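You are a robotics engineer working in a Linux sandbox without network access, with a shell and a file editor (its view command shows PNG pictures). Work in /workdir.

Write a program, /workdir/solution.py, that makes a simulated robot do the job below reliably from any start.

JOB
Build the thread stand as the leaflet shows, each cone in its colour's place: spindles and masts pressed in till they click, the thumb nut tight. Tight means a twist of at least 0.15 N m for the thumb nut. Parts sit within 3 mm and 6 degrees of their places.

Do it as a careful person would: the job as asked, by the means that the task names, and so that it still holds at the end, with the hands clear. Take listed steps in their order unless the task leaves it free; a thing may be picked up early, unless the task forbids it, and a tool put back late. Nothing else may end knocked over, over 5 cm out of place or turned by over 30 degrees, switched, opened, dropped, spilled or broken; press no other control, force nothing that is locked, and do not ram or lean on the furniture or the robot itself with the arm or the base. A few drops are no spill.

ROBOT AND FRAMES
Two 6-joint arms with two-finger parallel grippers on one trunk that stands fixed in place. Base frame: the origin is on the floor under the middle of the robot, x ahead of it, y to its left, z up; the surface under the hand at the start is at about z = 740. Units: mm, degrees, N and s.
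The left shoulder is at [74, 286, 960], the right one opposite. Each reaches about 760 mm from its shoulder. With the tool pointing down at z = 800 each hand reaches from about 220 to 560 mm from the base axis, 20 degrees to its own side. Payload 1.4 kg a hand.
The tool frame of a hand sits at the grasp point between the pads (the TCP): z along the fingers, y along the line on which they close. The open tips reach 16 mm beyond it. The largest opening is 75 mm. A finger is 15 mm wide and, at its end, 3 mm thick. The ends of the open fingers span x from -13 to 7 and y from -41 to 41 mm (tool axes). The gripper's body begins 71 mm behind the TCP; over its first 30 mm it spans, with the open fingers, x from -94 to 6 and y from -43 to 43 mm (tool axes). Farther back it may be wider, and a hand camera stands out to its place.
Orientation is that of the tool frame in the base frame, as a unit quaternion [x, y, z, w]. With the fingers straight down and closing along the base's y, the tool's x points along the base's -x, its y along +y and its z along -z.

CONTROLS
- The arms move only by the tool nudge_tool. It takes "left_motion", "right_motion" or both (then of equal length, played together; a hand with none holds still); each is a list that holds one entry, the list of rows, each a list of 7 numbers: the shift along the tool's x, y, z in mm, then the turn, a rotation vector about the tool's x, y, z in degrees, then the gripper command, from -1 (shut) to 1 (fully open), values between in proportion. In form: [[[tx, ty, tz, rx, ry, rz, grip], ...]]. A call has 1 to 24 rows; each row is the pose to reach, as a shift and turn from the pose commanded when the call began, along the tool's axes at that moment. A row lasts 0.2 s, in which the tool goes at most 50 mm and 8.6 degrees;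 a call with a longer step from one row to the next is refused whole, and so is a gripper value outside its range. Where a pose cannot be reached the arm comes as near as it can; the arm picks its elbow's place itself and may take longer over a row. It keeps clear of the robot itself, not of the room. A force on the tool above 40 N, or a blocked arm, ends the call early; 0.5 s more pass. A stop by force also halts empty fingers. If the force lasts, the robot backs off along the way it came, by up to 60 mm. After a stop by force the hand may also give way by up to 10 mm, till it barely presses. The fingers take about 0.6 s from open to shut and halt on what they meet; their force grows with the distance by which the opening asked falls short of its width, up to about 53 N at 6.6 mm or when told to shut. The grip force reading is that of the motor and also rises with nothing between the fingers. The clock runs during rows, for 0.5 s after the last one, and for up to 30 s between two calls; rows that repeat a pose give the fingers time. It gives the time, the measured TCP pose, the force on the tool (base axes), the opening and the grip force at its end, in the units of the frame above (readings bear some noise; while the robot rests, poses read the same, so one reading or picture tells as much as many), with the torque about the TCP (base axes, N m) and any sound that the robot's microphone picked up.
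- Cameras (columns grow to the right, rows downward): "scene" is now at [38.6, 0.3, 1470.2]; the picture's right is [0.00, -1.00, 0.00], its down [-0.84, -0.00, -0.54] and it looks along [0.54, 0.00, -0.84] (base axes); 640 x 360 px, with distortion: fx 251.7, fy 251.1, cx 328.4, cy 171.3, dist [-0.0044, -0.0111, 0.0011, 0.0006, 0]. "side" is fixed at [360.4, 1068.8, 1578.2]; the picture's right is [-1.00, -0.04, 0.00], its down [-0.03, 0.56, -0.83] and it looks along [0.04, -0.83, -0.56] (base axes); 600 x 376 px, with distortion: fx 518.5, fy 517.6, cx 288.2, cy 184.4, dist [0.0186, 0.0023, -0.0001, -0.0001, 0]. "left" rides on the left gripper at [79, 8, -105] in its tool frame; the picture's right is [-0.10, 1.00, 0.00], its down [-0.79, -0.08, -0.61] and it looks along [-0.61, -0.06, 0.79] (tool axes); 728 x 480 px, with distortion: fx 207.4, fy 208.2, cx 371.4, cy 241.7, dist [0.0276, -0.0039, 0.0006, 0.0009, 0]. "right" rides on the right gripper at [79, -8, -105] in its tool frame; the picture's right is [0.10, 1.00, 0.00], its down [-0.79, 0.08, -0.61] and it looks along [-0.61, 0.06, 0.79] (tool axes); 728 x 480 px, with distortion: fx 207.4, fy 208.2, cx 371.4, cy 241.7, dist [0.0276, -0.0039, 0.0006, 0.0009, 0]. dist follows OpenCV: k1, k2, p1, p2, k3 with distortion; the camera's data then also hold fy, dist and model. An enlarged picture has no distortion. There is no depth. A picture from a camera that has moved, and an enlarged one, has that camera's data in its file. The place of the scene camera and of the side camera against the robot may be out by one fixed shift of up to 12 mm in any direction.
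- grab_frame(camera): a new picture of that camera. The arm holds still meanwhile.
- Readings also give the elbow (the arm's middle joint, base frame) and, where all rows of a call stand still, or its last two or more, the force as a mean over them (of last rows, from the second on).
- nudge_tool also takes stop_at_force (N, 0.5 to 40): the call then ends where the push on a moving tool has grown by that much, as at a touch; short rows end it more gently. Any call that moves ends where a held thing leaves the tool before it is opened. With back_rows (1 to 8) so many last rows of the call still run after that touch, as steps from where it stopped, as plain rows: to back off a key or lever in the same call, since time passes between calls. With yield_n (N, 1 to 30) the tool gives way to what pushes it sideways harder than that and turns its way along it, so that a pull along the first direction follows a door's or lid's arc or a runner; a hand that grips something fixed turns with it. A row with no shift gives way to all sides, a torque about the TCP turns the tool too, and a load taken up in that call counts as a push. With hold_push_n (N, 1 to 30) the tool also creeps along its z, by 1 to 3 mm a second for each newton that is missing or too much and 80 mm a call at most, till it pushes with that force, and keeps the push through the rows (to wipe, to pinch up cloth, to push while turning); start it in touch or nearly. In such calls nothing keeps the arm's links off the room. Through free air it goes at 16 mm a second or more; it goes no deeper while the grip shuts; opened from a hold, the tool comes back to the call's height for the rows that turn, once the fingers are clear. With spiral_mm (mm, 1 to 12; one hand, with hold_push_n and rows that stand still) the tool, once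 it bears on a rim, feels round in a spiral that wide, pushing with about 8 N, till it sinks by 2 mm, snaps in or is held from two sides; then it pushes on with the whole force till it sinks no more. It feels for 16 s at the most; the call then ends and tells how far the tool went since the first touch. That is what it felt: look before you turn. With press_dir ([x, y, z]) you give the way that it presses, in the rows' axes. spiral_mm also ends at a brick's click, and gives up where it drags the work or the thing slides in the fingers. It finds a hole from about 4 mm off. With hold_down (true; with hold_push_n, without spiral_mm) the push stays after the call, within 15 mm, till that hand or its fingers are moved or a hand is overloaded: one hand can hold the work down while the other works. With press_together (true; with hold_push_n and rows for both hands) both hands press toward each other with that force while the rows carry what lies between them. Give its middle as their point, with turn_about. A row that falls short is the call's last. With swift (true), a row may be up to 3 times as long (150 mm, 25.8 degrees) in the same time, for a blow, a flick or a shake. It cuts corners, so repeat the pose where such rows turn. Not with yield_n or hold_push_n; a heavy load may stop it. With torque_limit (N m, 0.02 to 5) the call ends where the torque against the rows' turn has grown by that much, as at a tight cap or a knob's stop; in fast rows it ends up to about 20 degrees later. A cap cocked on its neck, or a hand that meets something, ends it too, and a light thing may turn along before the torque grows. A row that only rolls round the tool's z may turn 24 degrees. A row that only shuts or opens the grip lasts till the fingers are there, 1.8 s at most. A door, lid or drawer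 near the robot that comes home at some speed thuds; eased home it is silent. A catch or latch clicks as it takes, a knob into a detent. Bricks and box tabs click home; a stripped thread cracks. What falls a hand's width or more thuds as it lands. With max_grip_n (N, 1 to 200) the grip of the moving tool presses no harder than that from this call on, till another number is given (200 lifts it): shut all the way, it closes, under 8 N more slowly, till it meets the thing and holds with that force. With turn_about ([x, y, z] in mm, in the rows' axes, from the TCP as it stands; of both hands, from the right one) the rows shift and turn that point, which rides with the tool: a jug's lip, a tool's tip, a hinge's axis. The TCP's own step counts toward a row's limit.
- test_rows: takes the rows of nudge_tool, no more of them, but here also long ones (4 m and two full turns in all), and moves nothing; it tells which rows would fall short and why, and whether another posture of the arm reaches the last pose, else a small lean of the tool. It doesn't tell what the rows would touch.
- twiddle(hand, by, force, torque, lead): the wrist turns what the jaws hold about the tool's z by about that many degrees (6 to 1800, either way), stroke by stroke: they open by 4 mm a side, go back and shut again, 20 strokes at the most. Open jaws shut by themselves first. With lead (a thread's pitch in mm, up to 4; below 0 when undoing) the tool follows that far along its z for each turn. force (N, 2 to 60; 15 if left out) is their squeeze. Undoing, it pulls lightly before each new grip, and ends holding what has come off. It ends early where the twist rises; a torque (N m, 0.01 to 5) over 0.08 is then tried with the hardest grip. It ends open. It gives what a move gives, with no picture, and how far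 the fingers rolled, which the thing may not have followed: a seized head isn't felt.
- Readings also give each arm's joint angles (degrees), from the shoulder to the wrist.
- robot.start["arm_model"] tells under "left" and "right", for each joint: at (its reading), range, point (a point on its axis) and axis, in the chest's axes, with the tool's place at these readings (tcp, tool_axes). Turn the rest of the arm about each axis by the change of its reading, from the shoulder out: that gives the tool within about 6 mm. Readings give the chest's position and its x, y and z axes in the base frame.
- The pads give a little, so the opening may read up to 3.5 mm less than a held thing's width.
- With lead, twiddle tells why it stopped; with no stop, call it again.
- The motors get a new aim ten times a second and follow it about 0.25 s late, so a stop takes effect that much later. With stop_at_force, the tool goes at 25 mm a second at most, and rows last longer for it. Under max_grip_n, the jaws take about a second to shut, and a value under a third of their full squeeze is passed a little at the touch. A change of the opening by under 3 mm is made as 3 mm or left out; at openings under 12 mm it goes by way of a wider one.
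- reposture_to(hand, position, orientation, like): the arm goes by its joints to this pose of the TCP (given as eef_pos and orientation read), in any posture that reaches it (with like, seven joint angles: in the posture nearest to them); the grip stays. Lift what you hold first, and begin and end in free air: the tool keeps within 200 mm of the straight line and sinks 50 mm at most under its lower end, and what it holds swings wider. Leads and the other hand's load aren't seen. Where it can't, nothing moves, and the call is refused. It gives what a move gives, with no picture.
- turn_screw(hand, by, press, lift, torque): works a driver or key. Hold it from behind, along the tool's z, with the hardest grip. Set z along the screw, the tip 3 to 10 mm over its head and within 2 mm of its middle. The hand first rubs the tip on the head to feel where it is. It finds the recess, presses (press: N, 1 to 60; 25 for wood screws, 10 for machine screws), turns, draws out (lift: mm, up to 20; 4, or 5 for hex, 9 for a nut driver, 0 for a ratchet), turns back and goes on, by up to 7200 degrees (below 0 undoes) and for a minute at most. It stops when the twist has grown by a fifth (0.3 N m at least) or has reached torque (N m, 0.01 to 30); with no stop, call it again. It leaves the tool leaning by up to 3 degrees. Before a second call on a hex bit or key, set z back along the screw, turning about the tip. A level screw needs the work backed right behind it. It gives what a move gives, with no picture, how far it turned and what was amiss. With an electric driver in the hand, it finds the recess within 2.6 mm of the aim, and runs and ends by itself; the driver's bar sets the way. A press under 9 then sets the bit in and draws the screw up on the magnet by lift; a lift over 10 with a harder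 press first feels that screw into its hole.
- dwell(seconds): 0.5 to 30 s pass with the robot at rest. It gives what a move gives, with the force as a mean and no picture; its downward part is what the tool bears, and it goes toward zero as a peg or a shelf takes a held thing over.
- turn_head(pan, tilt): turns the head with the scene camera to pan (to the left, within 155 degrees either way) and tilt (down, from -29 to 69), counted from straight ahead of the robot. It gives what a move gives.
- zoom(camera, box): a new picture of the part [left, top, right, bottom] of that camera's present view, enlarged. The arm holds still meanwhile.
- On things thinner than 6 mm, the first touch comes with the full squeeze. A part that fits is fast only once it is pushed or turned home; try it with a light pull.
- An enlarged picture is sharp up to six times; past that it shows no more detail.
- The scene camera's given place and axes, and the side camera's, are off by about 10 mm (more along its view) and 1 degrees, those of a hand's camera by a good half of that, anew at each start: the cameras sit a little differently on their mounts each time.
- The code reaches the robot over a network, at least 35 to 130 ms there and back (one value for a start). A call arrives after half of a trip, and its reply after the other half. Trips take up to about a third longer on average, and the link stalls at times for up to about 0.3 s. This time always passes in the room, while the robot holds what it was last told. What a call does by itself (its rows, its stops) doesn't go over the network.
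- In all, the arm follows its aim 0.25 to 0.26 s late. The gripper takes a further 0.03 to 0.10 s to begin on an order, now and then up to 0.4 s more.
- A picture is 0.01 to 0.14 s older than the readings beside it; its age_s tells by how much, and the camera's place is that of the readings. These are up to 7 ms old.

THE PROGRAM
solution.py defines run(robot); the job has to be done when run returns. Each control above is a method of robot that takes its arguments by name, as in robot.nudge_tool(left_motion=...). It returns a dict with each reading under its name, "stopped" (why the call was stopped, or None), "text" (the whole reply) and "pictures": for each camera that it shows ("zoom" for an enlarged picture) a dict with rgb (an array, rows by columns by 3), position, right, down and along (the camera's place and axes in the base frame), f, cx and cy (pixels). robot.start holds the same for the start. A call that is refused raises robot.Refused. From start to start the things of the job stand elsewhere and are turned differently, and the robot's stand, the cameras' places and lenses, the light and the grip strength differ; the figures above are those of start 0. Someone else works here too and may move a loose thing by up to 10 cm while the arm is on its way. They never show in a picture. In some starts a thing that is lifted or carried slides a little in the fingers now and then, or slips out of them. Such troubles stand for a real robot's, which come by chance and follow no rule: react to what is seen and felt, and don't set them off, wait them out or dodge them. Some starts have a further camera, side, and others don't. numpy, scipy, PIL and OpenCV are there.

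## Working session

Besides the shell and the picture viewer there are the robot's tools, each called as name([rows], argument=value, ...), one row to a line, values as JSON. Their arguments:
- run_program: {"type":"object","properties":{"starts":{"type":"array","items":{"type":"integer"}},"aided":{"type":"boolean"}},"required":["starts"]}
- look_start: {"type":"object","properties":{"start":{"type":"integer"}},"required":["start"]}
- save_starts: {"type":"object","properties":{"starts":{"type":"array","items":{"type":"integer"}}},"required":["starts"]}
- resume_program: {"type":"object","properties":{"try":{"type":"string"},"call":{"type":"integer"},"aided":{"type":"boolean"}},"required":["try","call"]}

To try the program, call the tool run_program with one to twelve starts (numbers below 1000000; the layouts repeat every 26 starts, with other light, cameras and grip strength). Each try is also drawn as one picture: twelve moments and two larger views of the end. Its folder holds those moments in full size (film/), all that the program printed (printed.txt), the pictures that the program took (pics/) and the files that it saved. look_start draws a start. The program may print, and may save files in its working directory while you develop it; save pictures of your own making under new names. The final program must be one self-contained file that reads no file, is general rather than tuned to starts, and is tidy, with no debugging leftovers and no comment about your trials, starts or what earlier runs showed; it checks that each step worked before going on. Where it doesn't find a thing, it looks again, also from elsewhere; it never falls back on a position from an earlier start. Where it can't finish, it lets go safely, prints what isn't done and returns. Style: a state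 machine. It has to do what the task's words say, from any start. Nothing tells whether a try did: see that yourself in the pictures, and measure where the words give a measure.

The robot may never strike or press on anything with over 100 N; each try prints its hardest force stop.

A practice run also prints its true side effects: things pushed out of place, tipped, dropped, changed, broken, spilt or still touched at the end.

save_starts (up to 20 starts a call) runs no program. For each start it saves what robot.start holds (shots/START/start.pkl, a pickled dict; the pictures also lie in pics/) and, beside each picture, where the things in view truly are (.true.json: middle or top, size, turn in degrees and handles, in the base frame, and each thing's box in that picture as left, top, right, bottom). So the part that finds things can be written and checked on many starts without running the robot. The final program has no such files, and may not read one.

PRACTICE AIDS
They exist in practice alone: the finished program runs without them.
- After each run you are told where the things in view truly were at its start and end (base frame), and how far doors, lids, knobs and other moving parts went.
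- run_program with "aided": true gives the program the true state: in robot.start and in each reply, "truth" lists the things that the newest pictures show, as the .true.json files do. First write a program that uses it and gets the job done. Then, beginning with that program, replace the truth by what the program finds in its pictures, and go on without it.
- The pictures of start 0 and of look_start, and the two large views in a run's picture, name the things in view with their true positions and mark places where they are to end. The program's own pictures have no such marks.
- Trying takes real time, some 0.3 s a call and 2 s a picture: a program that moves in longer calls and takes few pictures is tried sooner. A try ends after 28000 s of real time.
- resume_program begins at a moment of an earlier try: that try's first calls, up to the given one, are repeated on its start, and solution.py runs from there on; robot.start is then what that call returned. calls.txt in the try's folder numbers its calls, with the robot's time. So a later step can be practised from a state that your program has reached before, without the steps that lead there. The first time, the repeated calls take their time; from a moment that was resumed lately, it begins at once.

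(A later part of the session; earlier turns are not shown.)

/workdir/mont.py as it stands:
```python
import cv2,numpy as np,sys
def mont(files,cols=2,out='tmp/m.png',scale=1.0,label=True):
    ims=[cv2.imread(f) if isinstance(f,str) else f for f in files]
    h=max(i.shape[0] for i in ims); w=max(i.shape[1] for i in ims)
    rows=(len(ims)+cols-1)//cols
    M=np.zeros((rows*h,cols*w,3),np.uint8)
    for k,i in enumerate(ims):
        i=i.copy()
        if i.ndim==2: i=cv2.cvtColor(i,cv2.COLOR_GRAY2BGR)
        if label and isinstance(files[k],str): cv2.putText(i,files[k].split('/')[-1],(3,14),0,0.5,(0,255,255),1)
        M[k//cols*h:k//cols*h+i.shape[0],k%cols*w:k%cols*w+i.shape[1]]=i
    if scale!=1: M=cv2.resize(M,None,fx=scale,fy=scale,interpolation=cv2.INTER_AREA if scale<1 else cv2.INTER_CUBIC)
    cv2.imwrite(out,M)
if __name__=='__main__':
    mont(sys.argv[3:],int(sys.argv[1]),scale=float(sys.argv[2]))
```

```bash
cd /workdir; cat src/60_steps.py
```

```text
# ---------------------------------------------------------------- handling

class Lost(Setback):
    """A part is not where it was thought to be."""

    def __init__(self, part, why='is not where it was last seen'):
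        super().__init__(f'the {part.name} {why}')
        self.part = part


EASY_REACH = 597.0
FLEX = 0.4
RESTING = (spread((4, 4, 2.5), (3, 3, 4)), spread((9, 9, 4), (7, 7, 10)))
SEATED = (spread((1.2, 1.2, 3), (2, 2, 1.5)), spread((2, 2, 12), (4, 4, 5)))


def nearest_tool(part, pose, grip, like):
    """The tool's pose with this grip on the part at this pose, spun as its symmetry allows to be most like another."""
    kind = KINDS[part.kind]
    tools = pose @ (spin(np.arange(360.0)) if kind.round else kind.spins) @ grip
    return tools[np.argmax((tools[:, :3, :3] * like[:3, :3]).sum((1, 2)))]


def clasp(arm):
    """Sets the load squarely between the fingers; returns the doubts that remain, as it may slide and pivot there."""
    part, tool = arm.load, arm.tool.pose
    ideal = nearest_tool(part, part.pose, arm.hold, tool)
    slid = inv(tool) @ ideal
    kept = frame(about(1, rotvec(slid[:3, :3])[1]), slid[:3, 3] * (1, 0, 1))
    part.pose = tool @ kept @ inv(ideal) @ part.pose
    R, rock = tool[:3, :3], 2.0 if KINDS[part.kind].round else 0.4
    G = np.block([[R, np.cross(R.T, part.at - tool[:3, 3]).T * np.pi / 180], [0 * R, R]])
    spun = np.r_[0, 0, 0, part.axis] * 4 * (part.kind == 'holder')
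    return [G @ spread((slide, 0.7, slide), (rock, pivot, rock)) @ G.T + np.outer(spun, spun)
            for slide, pivot in ((2, 3), (6, 10))]


def measure(world, views, part, doubts):
    """Corrects a part's pose by the views, searching wider where they do not show it clearly; tells whether they do."""
    before, found = part.local, []
    for doubt in doubts:
        part.local = before
        found.append((world.gauge(views, part, doubt) - 0.08 * len(found), part.local))
        if found[-1][0] > 0.68:
            break
    support, part.local = max(found, key=by_score)
    return support > 0


def sight(world, part, arms, points, doubts):
    """Pictures of the points by these arms correct the cameras' poses and the part's."""
    views = [arm.camera.closeup(points, 25) for arm in arms]
    dev_sight(world, part, arms, doubts)  #DEV
    if not world.locate(views):
        world.locate([arm.camera.whole() for arm in arms] + views)
    return measure(world, views, part, doubts)


def come_near(world, reach):
    """Takes the open hand to where its approach begins."""
    reach.arm.set_gap(opening(reach.width))
    world.approach(reach.arm, moved(reach.tool, reach.standoff))


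def close_on(body, reach):
    """Brings the open hand round a body that has just been sighted, and grips it."""
    arm = reach.arm
    tool = nearest_tool(body, body.pose, reach.grip, reach.tool)
    off = change(reach.tool, tool)
    say('grip', body.kind, desc(reach), 'shift', off)  #DEV
    if norm(off[:3]) > 10 or norm(off[3:]) > 10:
        raise Setback(f'the {body.kind} lies otherwise than planned for')
    arm.way_out = moved(tool, reach.standoff)
    near = moved(tool, reach.standoff * 0.6)
    arm.follow(np.vstack([arm.line(near), arm.line(tool, near)]), 14.0)
    arm.settle(tool, within=1.3, tries=3)
    arm.shut(KINDS[body.kind].force)
    say('gap', arm.gap, 'miss', change(tool, arm.tool.pose))  #DEV
    if not -5 < arm.gap - reach.width < 4.5:
        arm.open(opening(reach.width))
        raise Setback(f'the grip on the {body.kind} missed')


def take(world, move):
    """Looks at the part from close by, grips it and lifts it."""
    part, arm = move.part, move.taking.arm
    come_near(world, move.taking)
    if not sight(world, part, [arm], part.corners, RESTING):
        raise Lost(part)
    close_on(part, move.taking)
    part.attach(arm.eye)
    part.sunk, arm.load, arm.hold = 0.0, part, move.taking.grip
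    arm.way_out = moved(arm.tool.pose, move.source.rise)
    arm.withdraw()


class Descent:
    """The way of a held part straight down to its place (a Body)."""

    def __init__(self, world, place, reach):
        self.world, self.place, self.reach = world, place, reach
        self.arm, self.part = reach.arm, reach.arm.load
        self.kind = KINDS[self.part.kind]

    @property
    def height(self):
        return self.part.at[2] - self.place.at[2]

    def tool_at(self, height):
        grip = inv(self.part.pose) @ self.arm.tool.pose
        return nearest_tool(self.part, moved(self.place.pose, EZ * height), grip, self.reach.tool)

    def hover(self, height):
        """Carries the part to this height over its place."""
        self.world.approach(self.arm, self.tool_at(height))

    def line_up(self):
        """Lines the part up by sight, just over the hole or the pin that it goes on."""
        world, arm, kind, part = self.world, self.arm, self.kind, self.part
        self.hover(kind.lead + 10)
        entry = apply(self.place.pose, [(0, 0, kind.lead + z) for z in (1, 3, 5)])
        eyes, ahead = [arm], unit((entry[0] - arm.eye.at) * (1, 1, 0))
        flanks = part.at - 2 * EZ + np.outer((-11, 11), ahead)
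        if kind.within < 1.8 and world.watch(world.other(arm), np.vstack([entry, flanks]), across=ahead):
            eyes.append(world.other(arm))
        for _ in range(3):
            if not sight(world, part, eyes, np.vstack([entry, part.corners]), clasp(arm)):
                raise Setback(f'the {part.name} cannot be made out in the hand')
            off = change(arm.tool.pose, self.tool_at(kind.lead + 2.5))
            arm.way_out = self.tool_at(kind.lead + 10)
            arm.settle(self.tool_at(kind.lead + 2.5), part.at, kind.within * 0.7, 5)
            say('aligned', len(eyes), off, change(self.place.pose, part.pose))  #DEV
            if norm(off[:2]) < 6 and norm(off[3:]) < 4:
                break
        world.park(world.other(arm))

    def push(self, heights, force, offsets=None, twists=None):
        """A row for each height, with a straight downward force and, if given, sideways offsets and twists."""
        arm, count = self.arm, len(heights)
        offsets = np.zeros((count, 3)) if offsets is None else offsets
        twists = np.zeros(count) if twists is None else twists
        tool, pivot = self.tool_at(0), self.place.at
        poses = [moved(turned(tool, EZ * t, pivot), EZ * h + d) for h, d, t in zip(heights, offsets, twists)]
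        arm.drive(arm.model.solve(np.array(poses)), arm.strain(arm.q, offsets * 0.08 - EZ * force, self.part.at))
        say('push', force, round(heights[-1], 1), norm(offsets, axis=1).max().round(1), change(self.place.pose, self.part.pose), arm.read('ft_force'))  #DEV

    def circle(self, inner, outer):
        t = np.linspace(0, 1, 23)
        radius = inner + (outer - inner) * t
        twists = 0 * t if self.kind.round else radius * np.sin(t * 2 * np.pi)
        self.push(np.full(len(t), self.height), 1.5, heading(t * 1080) * radius[:, None], twists)

    def feel(self, level, near):
        """Works the part down to this height with a light push, circling ever wider where it sticks too high."""
        radii, start = [0, 2, 3.5, 5], self.height
        stuck = 0
        while self.height > level + 0.4 and stuck < len(radii):
            before = self.height
            if stuck:
                self.circle(*radii[stuck - 1:stuck + 1])
            else:
                step = min(np.clip(start - before, 3, 22), max(before - level - 3, 0.5))
                self.push(np.linspace(before, before - step, int(step / 5) + 3), 0.9)
            stuck = 0 if before - self.height > 2 else stuck + 1
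            if stuck and self.height < level + near:
                break
        return self.height < level + near

    def press(self, snapped):
        """Pushes harder and harder till the part snaps in."""
        arm, posture, point = self.arm, self.arm.q, self.part.at
        self.world.base_play = BASE_PUSHED
        with contextlib.suppress(Setback):
            for force in (8, 13, 18, 23, 28, 33):
                if not snapped():
                    arm.lean(posture, -EZ * force, point)
                    say('press', force, arm.read('ft_force'), change(self.place.pose, self.part.pose))  #DEV
        arm.lean(posture, -EZ * 0.5, point)
        return snapped()

    def insert(self):
        """Lines the part up and lowers it home; the hand still holds it afterwards."""
        arm, kind, heard = self.arm, self.kind, len(self.arm.link.heard)

        def snapped():
            return any('snap' in sound or 'click' in sound for sound in arm.link.heard[heard:])

        self.line_up()
        arm.glide(self.tool_at(kind.lead - 2.5), 3.0, free=False)
        if kind.free < kind.lead - 5:
            arm.glide(self.tool_at(max(kind.free, self.reach.drop)), 10.0, free=False)
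        say('glided', change(self.place.pose, self.part.pose))  #DEV
        home = self.feel(max(self.reach.drop, kind.level), kind.near) and (not kind.snaps or self.press(snapped))
        arm.relax()
        if not home:
            self.world.base_play = BASE_PUSHED
            raise Setback(f'the {self.part.name} does not go into its place')

    def put_down(self):
        """Sets the part down gently."""
        self.hover(20)
        seen = sight(self.world, self.part, [self.arm], self.part.corners, clasp(self.arm))
        self.arm.way_out = self.tool_at(20)
        self.arm.settle(self.tool_at(4 + self.reach.drop if seen else 10), self.part.at, 2.0, 2)
        self.push(np.linspace(self.height, (self.reach.drop or -1.5) if seen else 6, 5), 0.8)
        self.arm.relax()

    def release(self, height=0.0):
        """Lets the part go; it is taken to rest this high over its place, spun as it was held."""
        arm, part = self.arm, self.part
        spun = bearing((inv(self.place.pose) @ part.pose)[:3, 0])
        spun -= 0 if self.kind.round else wrap(spun, 360 / len(self.kind.spins))
        part.attach(None)
        part.pose = moved(self.place.pose @ spin(spun), EZ * height)
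        arm.load, arm.way_out = None, moved(arm.tool.pose, self.reach.standoff)
        arm.open(opening(self.reach.width))
        arm.withdraw()


def new_target(world, move):
    """Finds a way to put down the held part as it now sits in the fingers: in its seat, or else in a spare place."""
    reach = move.seat and seat_site(world, move.part, move.seat).best()
    if reach:
        move.putting = reach
        return
    sites = sorted(spare_sites(world, move.part), key=lambda site: site.price.min())
    site = next((site for site in sites if site.best()), None)
    if not site:
        raise Setback(f'there is no place to put the {move.part.name} down')
    move.target, move.putting, move.seat = site, site.best(), None


def rake(world, dish):
    """Draws a dish nearer that lies too far off for a grip, with the shut fingers in it."""
    arm = min(world.arms, key=lambda arm: norm(arm.root - dish.at))
    way = unit((arm.root - dish.at) * (1, 1, 0))
    world.park(world.other(arm))
    azimuth, pitch, roll, inset = grid(bearing(-way) + np.array([-8, 0, 8]), range(25, 46, 5), range(-90, 91, 15), (12, 17, 22))
    R = aimed(azimuth, pitch, roll)
    tips = np.array([(x, y, 15.6) for x in (-5, 6.3) for y in (-2.2, 2.2)]) @ R.transpose(0, 2, 1)
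    lowest = tips[np.arange(len(R)), tips[..., 2].argmin(1)]
    tools = frame(R, dish.at + np.outer(inset, way) + EZ * 5 - lowest)
    q = arm.model.solve(np.stack([tools, moved(tools, EZ * 30), moved(tools, way * 50)]))
    room = slack(q).min(0)
    price = 20 / (np.maximum(room, 0) + 3) + (roll / 90) ** 2 + ((inset - 14) / 6) ** 2 + (45 - pitch) / 15
    free = (k for k in np.argsort(price) if room[k] > 0 and world.room_at(arm, q[:, k], 0, but=[dish]).min() > 2)
    best = next(free, None)
    if best is None:
        raise Lost(dish, 'is out of reach')
    arm.set_gap(OPEN)
    world.approach(arm, moved(tools[best], EZ * 30))
    planned = dish.at
    if not sight(world, dish, [arm], dish.corners, RESTING):
        raise Lost(dish)
    tool = moved(tools[best], dish.at - planned)
    say('rake', azimuth[best], pitch[best], roll[best], inset[best], room[best], dish.at - planned)  #DEV
    arm.open(0.0)
    arm.settle(moved(tool, EZ * 12), within=2.0, tries=3)
    arm.way_out = moved(tool, way * 25 + EZ * 30)
    for goal in (tool, moved(tool, way * 50)):
        path = arm.paced(np.vstack([arm.q, arm.line(goal)]), 4.0)
        arm.drive(path, arm.strain(path[-1], -EZ * 2.0, dish.at))
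        say('raked', change(goal, arm.tool.pose), arm.read('ft_force'))  #DEV
    dish.pose = moved(dish.pose, way * 45)
    arm.way_out = moved(arm.tool.pose, EZ * 35)
    arm.withdraw()


def base_shift(world):
    """The shift that brings the top of the mast within easy reach of an arm; None if it is so already."""
    base = world.base
    ways = np.transpose(grid(range(0, -41, -5), range(-30, 31, 10), 0))
    ways = ways[norm(ways, axis=1) <= 41]
    masts = apply(base.pose, (SOCKET_X, 0, 0)) + np.vstack([np.zeros(3), ways])
    distances = np.array([norm((masts - arm.root)[:, :2], axis=1) for arm in world.arms])
    say('mast distance', distances[:, 0])  #DEV
    if distances[:, 0].min() < EASY_REACH + 16:
        return None
    stock = np.mean([body.at for body in world.fixtures] or [base.at], axis=0)
    distance = distances[np.argmin(distances[:, 0] + [norm(arm.root - stock) / 10 for arm in world.arms])]
    rim = apply(base.pose, base.shape.edges[::8, :3] * (1, 1, 0) + (0, 0, 5))
    others = [b for b in world.things() if b not in (base, world.mat)]
    room = np.min([clearance(rim + ways[:, None] * share, 0.0, others) for share in (0.5, 1)], axis=0)
    price = np.maximum(distance[1:] - EASY_REACH, 0) + np.maximum(22 - room, 0) * 0.6 + np.abs(ways) @ (0.05, 0.15, 0)
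    way = ways[np.argmin(np.where(room > 4, price, np.inf))]
    return way if way.any() else None


def draw_base(world, way):
    """Slides the empty base along the mat by its socket."""
    base = world.base
    reach = Site(world, base, base.pose).best()
    if not reach:
        raise Setback('the base cannot be gripped')
    arm, corners = reach.arm, apply(base.pose, base.shape.tips)
    come_near(world, reach)
    world.locate([arm.camera.closeup(corners, 20)])
    close_on(base, reach)
    start, pose, force, gone = arm.tool.pose, base.pose, 5.0, 0.0
    world.base_play = spread((6, 6, 0.01), (0.01, 0.01, 4))
    while gone < norm(way) - 3 and force < 25:
        goal = arm.model.solve(moved(start, unit(way) * min(gone + 5, norm(way))))
        arm.lean(goal, unit(way) * force, arm.tool.at)
        before, gone = gone, (arm.tool.at - start[:3, 3]) @ unit(way) - FLEX * force
        force += 2.0 * (gone - before < 3)
        say('draw', force, gone, change(start, arm.tool.pose), arm.read('ft_force'))  #DEV
    arm.relax()
    arm.relax()
    base.pose = moved(pose, (arm.tool.at - start[:3, 3]) * (1, 1, 0))
    arm.way_out = moved(arm.tool.pose, reach.standoff)
    arm.open(opening(reach.width))
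    arm.withdraw()
    if not world.locate([arm.camera.whole()]):
        raise Setback('the base is not where it was drawn to')
```

```bash
cd /workdir; cat src/70_machine.py src/50_world.py
```

```text
# ---------------------------------------------------------------- the state machine

PATIENCE = 16


class Job:
    """Each state is a method that does its work, checks it and returns the next state; a setback leads to `recover`."""

    def __init__(self, robot):
        self.world = World(Link(robot))
        self.seats = []
        self.uncalibrated = list(self.world.arms)
        self.move = None
        self.fallback = self.orient
        self.surveyed = self.base_drawn = self.tight = False
        self.progress = self.tries = 0
        self.trouble = None

    def run(self, state):
        while state:
            dev_state(self, state)  #DEV
            try:
                state = state()
            except Exception as trouble:
                dev_trouble(trouble)  #DEV
                self.trouble = trouble
                self.tries += 1
                state = self.recover if self.tries < PATIENCE else self.give_up

    def open_seats(self):
        """The empty places of the first step that is not complete."""
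        filled = [part.seat for part in self.world.fitted()]
        empty = [seat for seat in self.seats if seat not in filled]
        return [seat for seat in empty if seat.step == empty[0].step]

    def wanted(self):
        return [part for name in dict.fromkeys(s.name for s in self.open_seats()) for part in self.world.loose(name)]

    def park(self):
        for arm in self.world.arms:
            self.world.park(arm)

    def orient(self):
        world = self.world
        self.park()
        survey(world, aim_head(world, (0, 8, -8)[self.tries % 3]))
        self.seats = [Seat(k, name, place, world.base) for k, step in enumerate(LEAFLET) for name, place in step]
        self.surveyed = True
        return self.calibrate

    def calibrate(self):
        self.fallback = self.calibrate
        while self.uncalibrated:
            calibrate(self.world, self.uncalibrated[0])
            self.uncalibrated.pop(0)
        return self.choose

    def survey(self):
        self.fallback = self.survey
        self.park()
        survey(self.world, self.world.head.mosaic(OVERVIEW))
        self.surveyed = True
        return self.choose

    def search(self):
        self.fallback = self.survey
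        name = self.open_seats()[0].name
        if not search(self.world, name):
            self.tries += 4
            raise Setback(f'no {name} was found')
        return self.choose

    def choose(self):
        world, seats = self.world, self.open_seats()
        self.fallback = self.choose
        if not seats:
            return self.finish if self.tight else self.screw
        if not self.surveyed and not (self.wanted() and undisturbed(world)):
            return self.survey
        if not self.wanted():
            return self.search
        if not self.base_drawn and not world.fitted():
            return self.draw_base
        self.tries += 1
        if self.tries > PATIENCE:
            return self.give_up
        self.move = next(filter(None, (plan(world, self.wanted(), seat) for seat in seats)), None)
        return self.take if self.move else self.make_room

    def draw_base(self):
        way = base_shift(self.world) if self.tries < 3 else None
        if way is not None:
            self.fallback, self.surveyed = self.survey, False
            draw_base(self.world, way)
        self.base_drawn = True
        return self.choose

    def make_room(self):
        """No wanted part can be gripped: a neighbour has to go first, or the part must come nearer."""
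        self.fallback, self.surveyed = self.survey, False
        parts = self.wanted()
        self.move = plan_clearing(self.world, parts)
        if self.move:
            return self.take
        if parts[0].kind != 'dish':
            raise Lost(parts[0], 'cannot be gripped where it seems to lie')
        rake(self.world, parts[0])
        return self.survey

    def take(self):
        self.fallback, self.surveyed = self.choose, False
        say('MOVE', self.move.part.name, self.move.part.at, round(angle(self.move.part.axis, EZ)), desc(self.move.taking), '->', 'seat' if self.move.seat else self.move.target.pose[:3, 3], desc(self.move.putting))  #DEV
        take(self.world, self.move)
        return self.carry

    def carry(self):
        """Sees how the part sits in the fingers, and plans anew if that is not as meant."""
        move = self.move
        arm, part = move.taking.arm, move.part
        seen = measure(self.world, [arm.camera.closeup(part.corners, 25)], part, clasp(arm))
        slid = change(nearest_tool(part, part.pose, move.putting.grip, arm.tool.pose), arm.tool.pose)
        say('in hand', seen, slid, arm.gap)  #DEV
        move.attempts += 1
        if move.attempts > 3 or (not seen and move.attempts > 1):
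            move.seat = None
        if move.attempts > 2 or norm(slid[:3]) > 5 or norm(slid[3:]) > 6 or not seen:
            new_target(self.world, move)
        return self.insert if move.seat else self.stage

    def stage(self):
        part = self.move.part
        descent = Descent(self.world, Body(part.kind, self.move.target.pose), self.move.putting)
        descent.put_down()
        descent.release()
        part.onward = self.move.onward
        if not sight(self.world, part, [descent.arm], part.corners, RESTING):
            raise Lost(part)
        return self.choose

    def insert(self):
        descent = Descent(self.world, self.move.seat, self.move.putting)
        descent.insert()
        self.fallback = self.check
        descent.release(descent.kind.proud)
        return self.check

    def check(self):
        """Looks whether the part sits in its place; if it does not, it is taken again."""
        world, part, seat = self.world, self.move.part, self.move.seat
        kind, nominal = KINDS[part.kind], inv(seat.pose) @ part.pose
        self.fallback = self.choose
        seen = sight(world, part, [self.move.taking.arm], part.corners, SEATED)
        off = part.at - seat.at
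        say('SEATED', part.name, seen, off, round(angle(part.axis, EZ), 1), 'yaw', round(bearing((inv(seat.pose) @ part.pose)[:3, 0]), 1), world.link.reading['time'], dev_truth(part))  #DEV
        if kind.snaps:
            part.pose = seat.pose @ nominal
        elif norm(off[:2]) > 4.5 or off[2] > kind.proud + 2 or angle(part.axis, EZ) > (8 if kind.proud else 3.5):
            part.sunk = max(kind.lead - off[2], 0)
            raise Setback(f'the {part.name} does not sit in its place')
        part.attach(world.base)
        part.seat = seat
        if len(world.fitted()) > self.progress:
            self.progress, self.tries = len(world.fitted()), 0
        return self.choose if seen else self.survey

    def screw(self):
        self.fallback = self.survey
        screwing = Screwing(self.world, next(part for part in self.world.fitted() if part.kind == 'nut'))
        screwing.begin()
        screwing.run_down()
        screwing.tighten()
        self.tight = True
        screwing.end()
        return self.survey

    def recover(self):
        """Frees the hands, sees what they still hold, and picks the work up again."""
        world, trouble = self.world, self.trouble
        world.link.call('dwell', seconds=1.0)
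        if isinstance(trouble, Lost) and trouble.part in world.parts:
            world.parts.remove(trouble.part)
            world.phantoms.append(trouble.part)
            self.fallback = self.survey
        for arm in world.arms:
            if arm.load and arm.gap < max(0.4 * self.move.taking.width, self.move.taking.width - 14):
                world.parts.remove(arm.load)
                arm.load, self.fallback = None, self.survey
            if not arm.load and arm.grip == -1:
                arm.open(opening(arm.gap))
            arm.withdraw()
        return self.carry if any(arm.load for arm in world.arms) else self.fallback

    def finish(self):
        self.park()
        print('The thread stand is built and its nut is tight.')

    def give_up(self):
        """Puts down what is held, clears the hands away and tells what is left to do."""
        for arm in self.world.arms:
                if arm.load:
                    self.move.seat = None
                    arm.withdraw()
                    new_target(self.world, self.move)
                    self.stage()
                arm.load = None
                arm.open(opening(arm.gap))
                arm.withdraw()
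                self.world.park(arm)
        undone = [name for step in LEAFLET for name, _ in step]
        for part in self.world.fitted():
            undone.remove(part.name)
        print(f'Stopped because {self.trouble or "the work made no headway"}.')
        print(f'Not fitted: {", ".join(undone) or "nothing"}. The nut is {"tight" if self.tight else "not tight"}.')


def run(robot):
    if dev_run(robot): return  #DEV
    job = Job(robot)
    job.run(job.orient)
# ---------------------------------------------------------------- the scene as far as it is known

BASE_STILL = spread((0.4, 0.4, 0.01), (0.01, 0.01, 0.15))
BASE_PUSHED = spread((2.5, 2.5, 0.01), (0.01, 0.01, 1.5))
PART_PLAY = spread((1.0, 1.0, 0.7), (0.7, 0.7, 1.0))
GUIDE_PLAY = spread((0.4, 0.4, 1.0), 2.0)
ARM_GAP = 50.0


class World:
    def __init__(self, link):
        self.link = link
        self.arms = link.arms
        self.room = [Body('table', shift(z=TABLE_TOP)), Body('trunk', np.eye(4))]
        self.head = self.mat = self.base = None
        self.fixtures = []
        self.leaflet = None
        self.parts = []
        self.clutter = []
        self.phantoms = []
        self.base_play = BASE_PUSHED
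        self.dice = np.random.default_rng(0)

    def other(self, arm):
        return self.arms[arm is self.arms[0]]

    def things(self):
        return [b for b in (self.mat, self.base, self.leaflet, *self.fixtures, *self.parts, *self.clutter) if b]

    def scenery(self, eye):
        """What may hide something from this eye."""
        bodies = [b for b in self.things() if b.kind != 'clutter']
        for arm in self.arms:
            bodies += [b for b in arm.bodies if b is not eye]
            if arm.eye is not eye:
                bodies += arm.limbs()
        return bodies

    def obstacles(self, arm, but=()):
        return [b for b in (*self.room, *self.things()) if b not in but and not b.rides(arm.eye)]

    def fitted(self):
        return [p for p in self.parts if p.seat]

    def loose(self, name=None):
        return [p for p in self.parts if p.parent is None and name in (None, p.name)]

    def missing(self, name):
        return sum(n == name for step in LEAFLET for n, _ in step) - sum(p.name == name for p in self.parts)

    def landmarks(self):
        return [b for b in (self.mat, self.base, *self.fixtures, *self.fitted()) if b]

    def fit(self, views, bodies, free):
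        pairs = [(v, b) for v in views for b in bodies]
        return Fit(pairs, free, self.scenery)

    def locate(self, views):
        """Finds the hand cameras that took these views, and the base, by the landmarks in them."""
        arms = [a for a in self.arms if any(v.eye is a.eye for v in views)]
        slopes = [a.model.expect(a.q) for a in arms]
        for arm in arms:
            arm.update()
        free = {a.eye: a.model.doubt(H) for a, H in zip(arms, slopes)}
        loose = {p: p.local for p in self.fitted() if not KINDS[p.kind].snaps and any(v.faces(p) for v in views)}
        free.update({self.base: self.base_play, **{p: GUIDE_PLAY for p in loose if p.kind == 'guide'}})
        fit = self.fit(views, self.landmarks(), {**free, **{p: PART_PLAY for p in loose if p not in free}})
        fit.solve(movers=len(free))
        dev_fit('locate', fit)  #DEV
        good = all(support > 0.45 and count > 20 for support, count in map(fit.support, views))
        if good:
            for arm, H in zip(arms, slopes):
                arm.model.learn(H, *fit.outcome(arm.eye))
            if fit.support(self.base)[1] > 60:
                self.base_play = BASE_STILL
        else:
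            fit.move(-fit.offset)
        for part, local in loose.items():
            part.local = local
        for arm in arms:
            arm.update()
        return good

    def gauge(self, views, part, doubt, least=0.5):
        """Corrects a part's pose by these views; tells how well they show it, or zero if not well enough."""
        before, found = part.local, []
        for phase in (0, 11, 22, -11) if part.kind == 'holder' else (0,):
            part.local = before @ spin(phase)
            fit = self.fit(views, [part], {part: doubt}).solve()
            support, count = fit.support()
            found.append((support * (count >= 12), part.local))
        support, pose = max(found, key=by_score)
        part.local = pose  #DEV
        dev_fit(part.kind, fit)  #DEV
        part.local = pose if support >= least else before
        return support if support >= least else 0.0

    def off_mat(self, points):
        """How far points lie beyond the mat's nearest edge, and the way out over that edge."""
        local = apply(inv(self.mat.pose), points)[..., :2]
        beyond = np.abs(local) - MAT_HALF
        outward = np.sign(local) * (beyond == beyond.max(-1, keepdims=True))
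        return beyond.max(-1), outward @ self.mat.pose[:3, :2].T

    def grounded(self, shape, pose):
        """The pose, raised or lowered till the shape rests on the table, the mat or the base's plate."""
        points = apply(pose, np.vstack([shape.tips, shape.beads]))
        floor = np.where(self.off_mat(points)[0] < -1, MAT_TOP, TABLE_TOP)
        if self.base and shape is not self.base.shape:
            x, y, _ = apply(inv(self.base.pose), points).T
            floor[(np.abs(x - 25) < 62) & (np.abs(y) < 127)] = self.base.at[2] + PLATE_TOP
        return moved(pose, EZ * (floor - points[:, 2]).max())

    def room_at(self, arm, q, gap=None, but=()):
        """The arm's clearance in each of the postures q; the other arm gets a wider berth."""
        carried = arm.load and apply(inv(arm.tool.pose) @ arm.load.pose, arm.load.shape.beads)
        balls, other = arm.balls(np.atleast_2d(q), arm.gap if gap is None else gap, carried), self.other(arm)
        apart = clearance(*balls, [*other.bodies, *other.limbs()], 30 + ARM_GAP) - ARM_GAP
        return np.minimum(clearance(*balls, self.obstacles(arm, but)), apart)

    def detour(self, arm, start, goal):
        """A random posture that may lead round an obstacle: higher up, and drawn back."""
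        draw = self.dice.uniform
        if draw() < 0.5:
            tool = arm.model.tool(start)
            back = unit((arm.root - tool[:3, 3]) * (1, 1, 0)) * draw(0, 120) - tool[:3, 2] * draw(0, 60)
            via = arm.model.solve(moved(tool, (back + EZ * draw(0, 250)) * draw(0.2, 1)))
            if slack(via) > 2:
                return via
        aside = draw((-15, -50, -30, -30, -25, -25), (15, 5, 45, 30, 25, 25)) * draw(0.15, 1)
        return np.clip(start + np.clip(draw(-0.5, 1.5), 0, 1) * (goal - start) + aside, LOWEST + 4, HIGHEST - 4)

    def route(self, arm, goal, margin=14.0):
        """Waypoints that lead to the goal posture clear of everything, or None: two trees grow till they meet."""
        ends = np.array([arm.q, goal])
        spare = np.minimum(self.room_at(arm, ends) - 1.5, margin)

        def free_share(a, b):
            path = np.linspace(a, b, int(np.abs(b - a).max() / 1.2) + 2)
            near = norm(path[:, None] - ends, axis=2)
            free = self.room_at(arm, path) > np.minimum((spare + 0.5 * near).min(1), margin)
            return 1.0 if free.all() else 0.7 * free.argmin() / len(path)

        def nearest(tree, q):
            return min(tree, key=lambda branch: norm((branch[-1] - q) * (1, 1, 1, 0.6, 0.5, 0.3)))

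        def shortened(path):
            rest = path[max(k for k in range(1, len(path)) if k == 1 or free_share(path[0], path[k]) == 1):]
            return rest if len(rest) == 1 else np.vstack([rest[:1], shortened(rest)])

        if free_share(*ends) == 1:
            return ends[1:]
        trees = [[ends[:1]], [ends[1:]]]
        for side in (0, 1) * 200:
            via = self.detour(arm, ends[side], ends[1 - side])
            branch = nearest(trees[side], via)
            step = (via - branch[-1]) * free_share(branch[-1], via)
            if norm(step) > 3:
                branch = np.vstack([branch, branch[-1] + step])
                trees[side].append(branch)
                meeting = nearest(trees[1 - side], branch[-1])
                if free_share(branch[-1], meeting[-1]) == 1:
                    return shortened(np.vstack([branch, meeting[::-1]])[::1 - 2 * side])
        return None

    def travel(self, arm, goal, waypoints=None):
        if waypoints is None and slack(goal) > -3:
            waypoints = self.route(arm, goal)
        if waypoints is None:
            raise Setback(f'no free way for the {arm.name} arm')
        arm.follow(waypoints, 26.0 if arm.load else 38.0, corners=True)
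        if arm.adrift:
            arm.anchor()
            arm.follow([goal])

    def approach(self, arm, tool):
        """Takes a hand to this pose, with the other arm out of the way."""
        self.park(self.other(arm))
        self.travel(arm, arm.model.solve(tool))

    def park(self, arm):
        goal = inverse(arm.side, frame(aimed(40 * arm.side, 65), (270, 500 * arm.side, 1030)))
        if np.abs(goal - arm.q).max() > 4:
            self.travel(arm, goal)

    def lookouts(self, arm, points, across=None, dips=(5, 55), distances=(150, 360), may_hide=0.0, count=4000):
        """Postures from which the arm's camera sees the points, the best first; if asked, from across a direction."""
        centre, draw = points.mean(0), self.dice.uniform
        towards = bearing(centre - arm.root) + draw(-85, 85, count)
        dip, distance = draw(*dips, count), draw(*distances, count)
        R = aimed(towards + draw(-35, 35, count), draw(15, 85, count), draw(-45, 45, count) * draw(0, 2, count))
        eyes = centre - aimed(towards, dip)[:, :, 2] * distance[:, None]
        q = np.vstack([arm.q, arm.model.solve(frame(R, eyes - R @ arm.model.mount()[:3, 3]))])
        q = q[(slack(q) > 4) | (np.arange(len(q)) == 0)]
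        cameras = arm.model.camera(q)
        local = apply(inv(cameras), points)
        framed = (np.abs(local[..., :2]) < local[..., 2:] * (1.3, 0.9)).all((1, 2))
        sight = centre - cameras[:, :3, 3]
        framed &= angle(sight, EZ) - 90 > dips[0] - 15
        cost = norm(sight, axis=1) / 150 + np.sqrt(norm(q - arm.q, axis=1)) / 12 + angle(sight, cameras[:, :3, 2]) / 60
        if across is not None:
            cost += 4 * (unit(sight) @ unit(across)) ** 2 + 2 * unit(sight)[:, 2] ** 2
        others = [b for b in self.scenery(arm.eye) if not b.rides(arm.eye)]
        own = [b for b in self.scenery(arm.eye) if b.rides(arm.eye)]
        for k in np.flatnonzero(framed)[np.argsort(cost[framed])][:250]:
            back = arm.eye.pose @ inv(cameras[k])
            lost = hidden(cameras[k, :3, 3], points, others, -0.3) | hidden(arm.eye.at, apply(back, points), own, 4)
            if lost.mean() <= may_hide and self.room_at(arm, q[k])[0] > 24:
                yield q[k]

    def watch(self, arm, points, **wishes):
        """Takes the arm to a lookout on the points; tells whether there is one."""
        for q in itertools.islice(self.lookouts(arm, points, **wishes), 3):
            if np.array_equal(q, arm.q):
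                return True
            waypoints = self.route(arm, q)
            if waypoints is not None:
                self.travel(arm, q, waypoints)
                return True
        return False
```

```bash
cd /workdir; cat src/30_vision.py src/58_search.py; cat dg.sh; cat replay.py
```

```text
# ---------------------------------------------------------------- seeing

PIXEL_ORIGIN = -0.5
EDGE_CONTRAST = 0.03
EDGE_NOISE = 2.0


def camera_pose(picture):
    u, _, vt = np.linalg.svd(np.array([picture['right'], picture['down'], picture['along']], float).T)
    return frame(u @ vt, picture['position'])


class View:
    """A picture, and the camera (a Body) that took it."""

    def __init__(self, picture, eye):
        self.eye = eye
        self.rgb = np.asarray(picture['rgb'])
        self.size = np.array(self.rgb.shape[1::-1])
        self.f = np.array([picture['f'], picture.get('fy', picture['f'])], float)
        self.c = np.array([picture['cx'], picture['cy']], float) + PIXEL_ORIGIN
        self.dist = np.array(picture.get('dist', np.zeros(5)), float)

    def tone(self):
        return cv2.GaussianBlur(np.log(self.rgb.astype(np.float32) + 25), (0, 0), 0.8)

    def project(self, points):
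        """Pixels and depths of world points."""
        c = (np.asarray(points, float) - self.eye.at) @ self.eye.pose[:3, :3]
        xy = np.clip(c[..., :2] / np.maximum(c[..., 2:], 1.0), -2.6, 2.6)
        if self.dist.any():
            k1, k2, p1, p2, k3 = self.dist
            x, y = xy[..., 0], xy[..., 1]
            r = np.minimum(x * x + y * y, 5.0)
            s = 1 + r * (k1 + r * (k2 + r * k3))
            xy = np.stack([x * s + 2 * p1 * x * y + p2 * (r + 2 * x * x),
                           y * s + 2 * p2 * x * y + p1 * (r + 2 * y * y)], -1)
        return xy * self.f + self.c, c[..., 2]

    def covers(self, points, border=3):
        uv, depth = self.project(points)
        return (depth > 15) & (uv > border).all(-1) & (uv < self.size - 1 - border).all(-1)

    def faces(self, body):
        """Whether some of the body may be in the picture."""
        uv, depth = self.project(body.middle)
        reach = body.shape.ball[1]
        outside = norm(uv - np.clip(uv, 0, self.size))
        return depth > -reach and (depth < 2 * reach or outside < 2 * reach * self.f[0] / depth)

    def on_level(self, uv, z):
        """Where the rays of these pixels meet the height z."""
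        K = np.array([[self.f[0], 0, self.c[0]], [0, self.f[1], self.c[1]], [0, 0, 1]])
        xy = cv2.undistortPoints(np.asarray(uv, float).reshape(-1, 1, 2), K, self.dist)[:, 0]
        rays = np.c_[xy, np.ones(len(xy))] @ self.eye.pose[:3, :3].T
        points = self.eye.at + rays * ((z - self.eye.at[2]) / np.minimum(rays[:, 2:], -1e-3))
        return points.reshape(np.shape(uv)[:-1] + (3,))

    def sample(self, image, uv):
        uv = np.asarray(uv, np.float32)
        return cv2.remap(image, uv[..., 0], uv[..., 1], cv2.INTER_LINEAR, borderMode=cv2.BORDER_REPLICATE)


def hidden(eye, points, bodies, margin):
    """Which points one of the bodies hides from an eye at this place."""
    covered = np.zeros(len(points), bool)
    rays = unit(points - eye)
    for body in bodies:
        way = body.middle - eye
        along = rays @ way
        near = (way @ way - np.maximum(along, 0) ** 2 < (body.shape.ball[1] + abs(margin)) ** 2) & ~covered
        if near.any():
            back = inv(body.pose)
            covered[near] = body.shape.hides(apply(back, eye), apply(back, points[near]), margin)
    return covered


class Trace:
    """The visible edge points of one body in one view, and the picture's contrast across them."""

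    def __init__(self, view, body, others, spacing=5.0):
        self.view, self.body = view, body
        eye = apply(inv(body.pose), view.eye.at)
        local, steps, facing = body.shape.outline(eye)
        points = apply(body.pose, local)
        index = np.flatnonzero(facing & view.covers(points))
        uv = view.project(points[index])[0]
        along = view.project(apply(body.pose, local[index] + steps[index]))[0] - uv
        run = np.floor(np.cumsum(norm(along, axis=1)) / spacing)
        keep = np.flatnonzero(np.diff(run, prepend=-1) > 0)
        keep = keep[~body.shape.hides(eye, local[index[keep]], -0.35)]
        keep = keep[~hidden(view.eye.at, points[index[keep]], [b for b in others if b is not body], -0.35)]
        self.index = index[keep]
        self.points, self.uv, self.along = points[self.index], uv[keep], unit(along[keep])
        self.across = self.along @ np.array([[0.0, 1], [-1, 0]])
        self.rate = np.stack([((view.project(self.points + d * 0.2)[0] - self.uv) * self.across).sum(1) / 0.2
                              for d in np.eye(3)], 1)

    def jacobian(self, mover):
        """Pixels across the edge for each millimetre and degree that the mover goes."""
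        sign = int(self.body.rides(mover)) - int(self.view.eye.rides(mover))
        return sign * np.c_[self.rate, np.cross(self.points - mover.at, self.rate) * np.pi / 180]

    def contrast(self, reach):
        """For each point, the step in tone at each pixel from -reach to reach across the edge."""
        offsets = np.arange(-reach - 1, reach + 2)
        grid = self.uv[:, None] + offsets[None, :, None] * self.across[:, None]
        lanes = [self.view.sample(self.view.tone, grid + k * self.along[:, None]) for k in (-2, 0, 2)]
        mean = sum(lanes) / 3
        across = norm(mean[:, 2:] - mean[:, :-2], axis=2) / 2
        along = norm(lanes[2] - lanes[0], axis=2)[:, 1:-1] / 4
        return np.maximum(across - along, 0)

    def ridges(self, reach):
        """Strength (0 to 1) of the edges found across each point, and their exact offsets."""
        g = self.contrast(reach + 1)
        before, here, after = g[:, :-2], g[:, 1:-1], g[:, 2:]
        peak = (here >= before) & (here > after)
        fine = 0.5 * (after - before) / np.maximum(2 * here - before - after, 1e-6)
        strength = here ** 2 / (here ** 2 + EDGE_CONTRAST ** 2)
        return np.where(peak, strength, 0), np.arange(-reach, reach + 1) + np.where(peak, fine, 0)

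    def support(self, slack=1.5):
        """For each point, how clearly the picture has an edge there."""
        if not len(self.uv):
            return np.zeros(0)
        strength, offsets = self.ridges(int(slack + 1))
        return (strength * (np.abs(offsets) <= slack)).max(1)


class Fit:
    """Moves bodies and cameras, as far as their covariances allow, till edges and pictures agree."""

    def __init__(self, pairs, free, scenery=None):
        self.pairs = pairs
        self.movers = list(free)
        self.offset = np.zeros(6 * len(self.movers))
        self.prior = block_diag(*free.values())
        self.cov = self.prior
        eyes = dict.fromkeys(view.eye for view, _ in pairs)
        self.scenery = {eye: scenery(eye) if scenery else [] for eye in eyes}

    def traces(self, spacing=5.0):
        traces = [Trace(view, body, self.scenery[view.eye], spacing) for view, body in self.pairs if view.faces(body)]
        return [t for t in traces if len(t.uv)]

    def jacobian(self, trace):
        return np.hstack([trace.jacobian(m) for m in self.movers])

    def move(self, step):
        self.offset = self.offset + step
        for k, mover in enumerate(self.movers):
            mover.pose = moved(mover.pose, step[6 * k:6 * k + 6])

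    def search(self, movers=9, draws=1500):
        """Tries many poses of the first movers round the present ones and takes the best."""
        traces = self.traces(9.0)
        if not traces:
            return self
        root = np.linalg.cholesky(self.cov)[:, :6 * movers]
        J = np.vstack([self.jacobian(t) for t in traces]) @ root
        doubt = norm(J, axis=1)
        reach = int(np.clip(3 * np.percentile(doubt, 90), 4, 90))
        ridges = np.vstack([t.ridges(reach)[0] for t in traces]).astype(np.float32)
        keep = np.flatnonzero(doubt < reach / 1.5)
        keep = keep[::len(keep) // 400 + 1]
        J, ridges, doubt = J[keep].astype(np.float32), ridges[keep], np.median(doubt)
        rows = np.arange(len(J)) * ridges.shape[1] + reach
        dice = np.random.default_rng(1)
        elite, width = np.zeros((1, J.shape[1]), np.float32), 1.3
        while True:
            blur = max(1.0, 0.3 * width * doubt)
            near = np.exp(-0.5 * (np.subtract.outer(*[np.arange(2 * reach + 1)] * 2) / blur) ** 2)
            field = np.minimum(ridges @ near.astype(np.float32), 1).ravel()
            noise = dice.standard_normal((draws, J.shape[1]), np.float32) * width
            tried = np.vstack([elite, elite[dice.integers(len(elite), size=draws)] + noise])
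            cells = np.clip(np.rint(tried @ J.T), -reach, reach).astype(np.int32) + rows
            score = field[cells].mean(1) - 0.002 * (tried ** 2).sum(1)
            elite = tried[np.argsort(-score)[:25]]
            width *= 0.55
            if width * doubt < 0.7:
                break
        self.move(root @ elite[0])
        return self

    def refine(self, gates=(4.0, 2.5, 1.5, 1.0)):
        information = inv(self.prior)
        for gate in gates:
            traces = self.traces()
            if not traces:
                break
            J = np.vstack([self.jacobian(t) for t in traces])
            found = [t.ridges(int(2 * gate + 2)) for t in traces]
            strength, offsets = (np.vstack(x) for x in zip(*found))
            rows, away, step = np.arange(len(J)), self.offset, np.zeros(len(self.prior))
            for _ in range(4):
                weight = strength * np.exp(-0.5 * ((offsets - (J @ step)[:, None]) / gate) ** 2)
                best = weight.argmax(1)
                w = weight[rows, best] / EDGE_NOISE ** 2
                self.cov = inv(information + J.T @ (J * w[:, None]))
                step = self.cov @ (J.T @ (w * offsets[rows, best]) - information @ away)
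            self.move(step)
        return self

    def solve(self, movers=9):
        """Takes the views in turn: each is searched within the doubt that the earlier ones have left."""
        pairs, views = self.pairs, list(dict.fromkeys(view for view, _ in self.pairs))
        for k, view in enumerate(views):
            self.pairs = [pair for pair in pairs if pair[0] is view]
            self.cov = inv(0.93 * inv(self.prior) + 0.07 * inv(self.cov))
            self.search(movers)
            self.pairs = [pair for pair in pairs if pair[0] in views[:k + 1]]
            self.refine()
        return self

    def support(self, subject=None):
        """The share of the visible edges (of one body, or in one view) that are confirmed, and their number."""
        found = [t.support() for t in self.traces() if subject in (None, t.body, t.view)]
        found = np.concatenate(found or [np.zeros(0)])
        return (float(found.mean()) if len(found) else 0.0), len(found)

    def outcome(self, mover):
        """How far the mover has gone, and the covariance of its pose now."""
        k = 6 * self.movers.index(mover)
        return self.offset[k:k + 6], self.cov[k:k + 6, k:k + 6]
# ---------------------------------------------------------------- looking round

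OVERVIEW = np.array([(250, -680, 740), (250, 720, 740), (900, 680, 740), (900, -560, 740), (980, 0, 1020)])
SEARCH_ORDER = ('navy cone', 'pink cone', 'yellow cone', 'holder', 'dish', 'guide', 'collar', 'nut',
                'black mast', 'silver mast', 'spindle')
CALIBRATION_POSES = (((420, 200, 990), -10, 70, 0), ((520, 120, 1010), -40, 55, 30), ((480, 330, 980), -30, 65, -50))


def aim_head(world, pan):
    """Turns the head to the table and finds the mat, from which everything else is measured."""
    link = world.link
    link.call('turn_head', pan=pan, tilt=55)
    picture = link.call('grab_frame', camera='scene')['pictures']['scene']
    world.head = Camera(link, 'scene', Body('lens', camera_pose(picture)), picture)
    view = world.head.mosaic(OVERVIEW)
    world.mat = find_mat(view)
    return view


def survey(world, view):
    """Brings the world up to date with a view of the whole table."""
    scan = Scan(world, view)
    scan.find_base()
    if not world.leaflet:
        world.leaflet = next((body for _, body in scan.upright('leaflet', 120, 2, np.arange(-40, 41, 4))), None)
    scan.review()
    scan.find_stock()
    scan.find_parts(SEARCH_ORDER)
    world.clutter = scan.clutter()
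    dev_survey(world, view)  #DEV


def undisturbed(world):
    """Whether a glance with the head shows the base and the loose parts where they were."""
    bodies = [world.base, *world.loose()]
    view = world.head.closeup(np.vstack([apply(b.pose, b.shape.tips) for b in bodies]), 10)
    found = [Trace(view, body, world.scenery(view.eye), 2.0).support(2.0) for body in bodies]
    say('glance', ' '.join(f'{b.kind[:3]}{e.mean():.2f}/{len(e)}' for b, e in zip(bodies, found) if len(e) and e.mean() < 0.6))  #DEV
    return all(len(edges) < 30 or edges.mean() > 0.33 for edges in found)


def search(world, name):
    """Looks for a part with the hand cameras, from one side after another."""
    spots = [p.middle for p in world.phantoms if p.name == name][-1:]
    spots += list(apply(world.mat.pose, [(x, y, 0) for x in (130, -80) for y in (-130, 130, -380, 380)]))
    for spot in spots:
        for arm in sorted(world.arms, key=lambda arm: norm(arm.root - spot)):
            world.park(world.other(arm))
            if world.watch(arm, spot + level(circle(30, count=8), 25), dips=(42, 70), distances=(200, 320), may_hide=0.25):
                view = arm.camera.mosaic(spot + level(circle(190, count=12), 0), 400.0)
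                world.locate([view])
                with contextlib.suppress(Setback):
                    Scan(world, view).find_parts([name])
                break
        if world.loose(name):
            return True
    return False


def calibrate(world, arm):
    """Learns where the arm's camera is: on the hand by the fingers, in the room by the things on the mat."""
    lens, glimpses, located = Body('lens', np.eye(4)), [], 0
    arm.set_gap(OPEN)
    world.park(world.other(arm))
    for place, azimuth, pitch, roll in CALIBRATION_POSES:
        place = np.multiply(place, (1, arm.side, 1)) + EY * world.base.at[1]
        world.travel(arm, arm.model.solve(frame(aimed(azimuth * arm.side, pitch, roll * arm.side), place)))
        world.base_play = BASE_PUSHED
        located += world.locate([arm.camera.whole()])
        tips = apply(arm.tool.pose, [(x, y, z) for y in (-42, 42) for x, z in ((6, 16), (-30, -15), (6, -30))])
        glimpses.append(arm.camera.closeup(tips, 12))
        glimpses[-1].eye = lens
    lens.pose = arm.model.mount()
    H = np.eye(len(arm.model.values))[Calibration.MOUNT]
    fingers = [Body(f.kind, f.local) for f in arm.fingers]
    fit = Fit(list(itertools.product(glimpses, fingers)), {lens: arm.model.doubt(H)}).search().refine()
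    dev_fit('fingers', fit)  #DEV
    if located < 2 or fit.support()[0] < 0.6:
        raise Setback(f'the {arm.name} camera cannot find its place')
    arm.model.learn(H, *fit.outcome(lens))
    arm.update()
#!/bin/bash
# digest: dg.sh RUN [extra regex]
for r in $(ls -d runs/$1*); do echo "=== $r"; grep -E "STATE (search|make_room|give_up|draw_base)|TROUBLE|END|Traceback${2:+|$2}" $r/say.txt | cut -c1-${W:-170}; done
import json,glob,pickle,os,sys
from lib import *
import lib
from mont import mont
DEV['draw']=False
lib.say=lambda *a:None
def loadpic(f):
    d=json.load(open(f.replace('.png','.json')));d['rgb']=cv2.imread(f)[:,:,::-1].copy();return d
class Run:
    def __init__(s,p):
        s.dir=glob.glob(f'/workdir/runs/{p}')[0] if glob.glob(f'/workdir/runs/{p}') else glob.glob(f'/workdir/runs/{p}*')[0]
        s.log=pickle.load(open(s.dir+'/log.pkl','rb'))
        P=sorted(glob.glob(s.dir+'/pics/*.png'),key=lambda f:int(f.split('/')[-1].split('_')[0]))
        P=[f for f in P if not f.split('/')[-1].startswith('000')]
        calls=[k+1 for k,l in enumerate(s.log) if l[0] in('zoom','grab_frame')]
        s.pics=dict(zip(calls,P));s.ok=len(calls)==len(P)
        s.cks=sorted((int(os.path.basename(f).split('_')[0]),os.path.basename(f).split('_',1)[1][:-4],f) for f in glob.glob(s.dir+'/ck/*.pkl'))
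    def job(s,call,name=None):
        return dev_load(next(f for c,n,f in s.cks if c==call and name in(None,n)))[0]
    def view(s,call,job):
        cam=s.log[call-1][1]['camera'];w=job.world
        return View(loadpic(s.pics[call]),w.head.eye if cam=='scene' else next(a.eye for a in w.arms if a.name==cam))
def draw(view,bodies,scenery=(),sc=1,flip=True):
    im=cv2.resize(view.rgb[:,:,::-1],None,fx=sc,fy=sc,interpolation=cv2.INTER_CUBIC)
    for b in bodies:
        t=Trace(view,b,[*bodies,*scenery],5/sc)
        for uv,s in zip(t.uv,t.support()):
            u,v=np.rint((uv+.5)*sc-.5).astype(int);im[v,u]=(0,255,0) if s>.4 else (0,0,255)
    return im[::-1,::-1].copy() if flip else im
def checks(r):
    """(job, view) for each look after a release"""
    for (c0,n0,_),(c,n,f) in zip(r.cks,r.cks[1:]):
        if n0=='check' and c in r.pics:
            j=dev_load(f)[0];yield c,j,r.view(c,j)
class Tape:
    """plays back a run's replies"""
    class Refused(Exception): pass
    def __init__(s,r,k): s.r,s.k=r,k
    def __getattr__(s,control):
        def f(**a):
            c,args,rep,_=s.r.log[s.k];s.k+=1
            if c!=control: raise KeyboardInterrupt
            rep=dict(rep)
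            if s.k in s.r.pics: rep['pictures']={'zoom' if c=='zoom' else args['camera']:loadpic(s.r.pics[s.k])}
            return rep
        return f
def freeze(b): return Body(b.kind,b.pose.copy(),shape=b.shape)
def sights(r,state='insert'):
    out=[];orig=lib.measure
    def hook(world,views,part,doubts):
        ok=orig(world,views,part,doubts);V=[]
        for v in views:
            v2=copy.copy(v);v2.eye=freeze(v.eye);V.append((v2,[freeze(b) for b in world.scenery(v.eye) if b is not part]))
        out.append((part.kind,V,part.pose.copy(),DEV['robot'].k));return ok
    lib.measure=hook
    for c,n,f in r.cks:
        if n==state:
            DEV['robot']=Tape(r,c);j=dev_load(f)[0]
            try: getattr(j,state)()
            except (Setback,KeyboardInterrupt) as e: pass
    lib.measure=orig
    return out
def first_view(r):
    """world (bare) and mosaic of the first survey"""
    c,n,f=r.cks[0];j=dev_load(f)[0];w=j.world
    k=next(i for i,l in enumerate(r.log) if l[0]=='zoom')
    k0=next(i for i,l in enumerate(r.log) if l[0]=='grab_frame')
    pic=loadpic(r.pics[k0+1]);tape=Tape(r,k);w.link.robot=tape;w.link.reading=r.log[k0-1][2]
    for a in w.arms: a.update()
    fitted=w.head.eye.pose;w.head.eye.pose=camera_pose(pic)
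    v=w.head.mosaic(OVERVIEW);w.head.eye.pose=fitted
    return w,v
```

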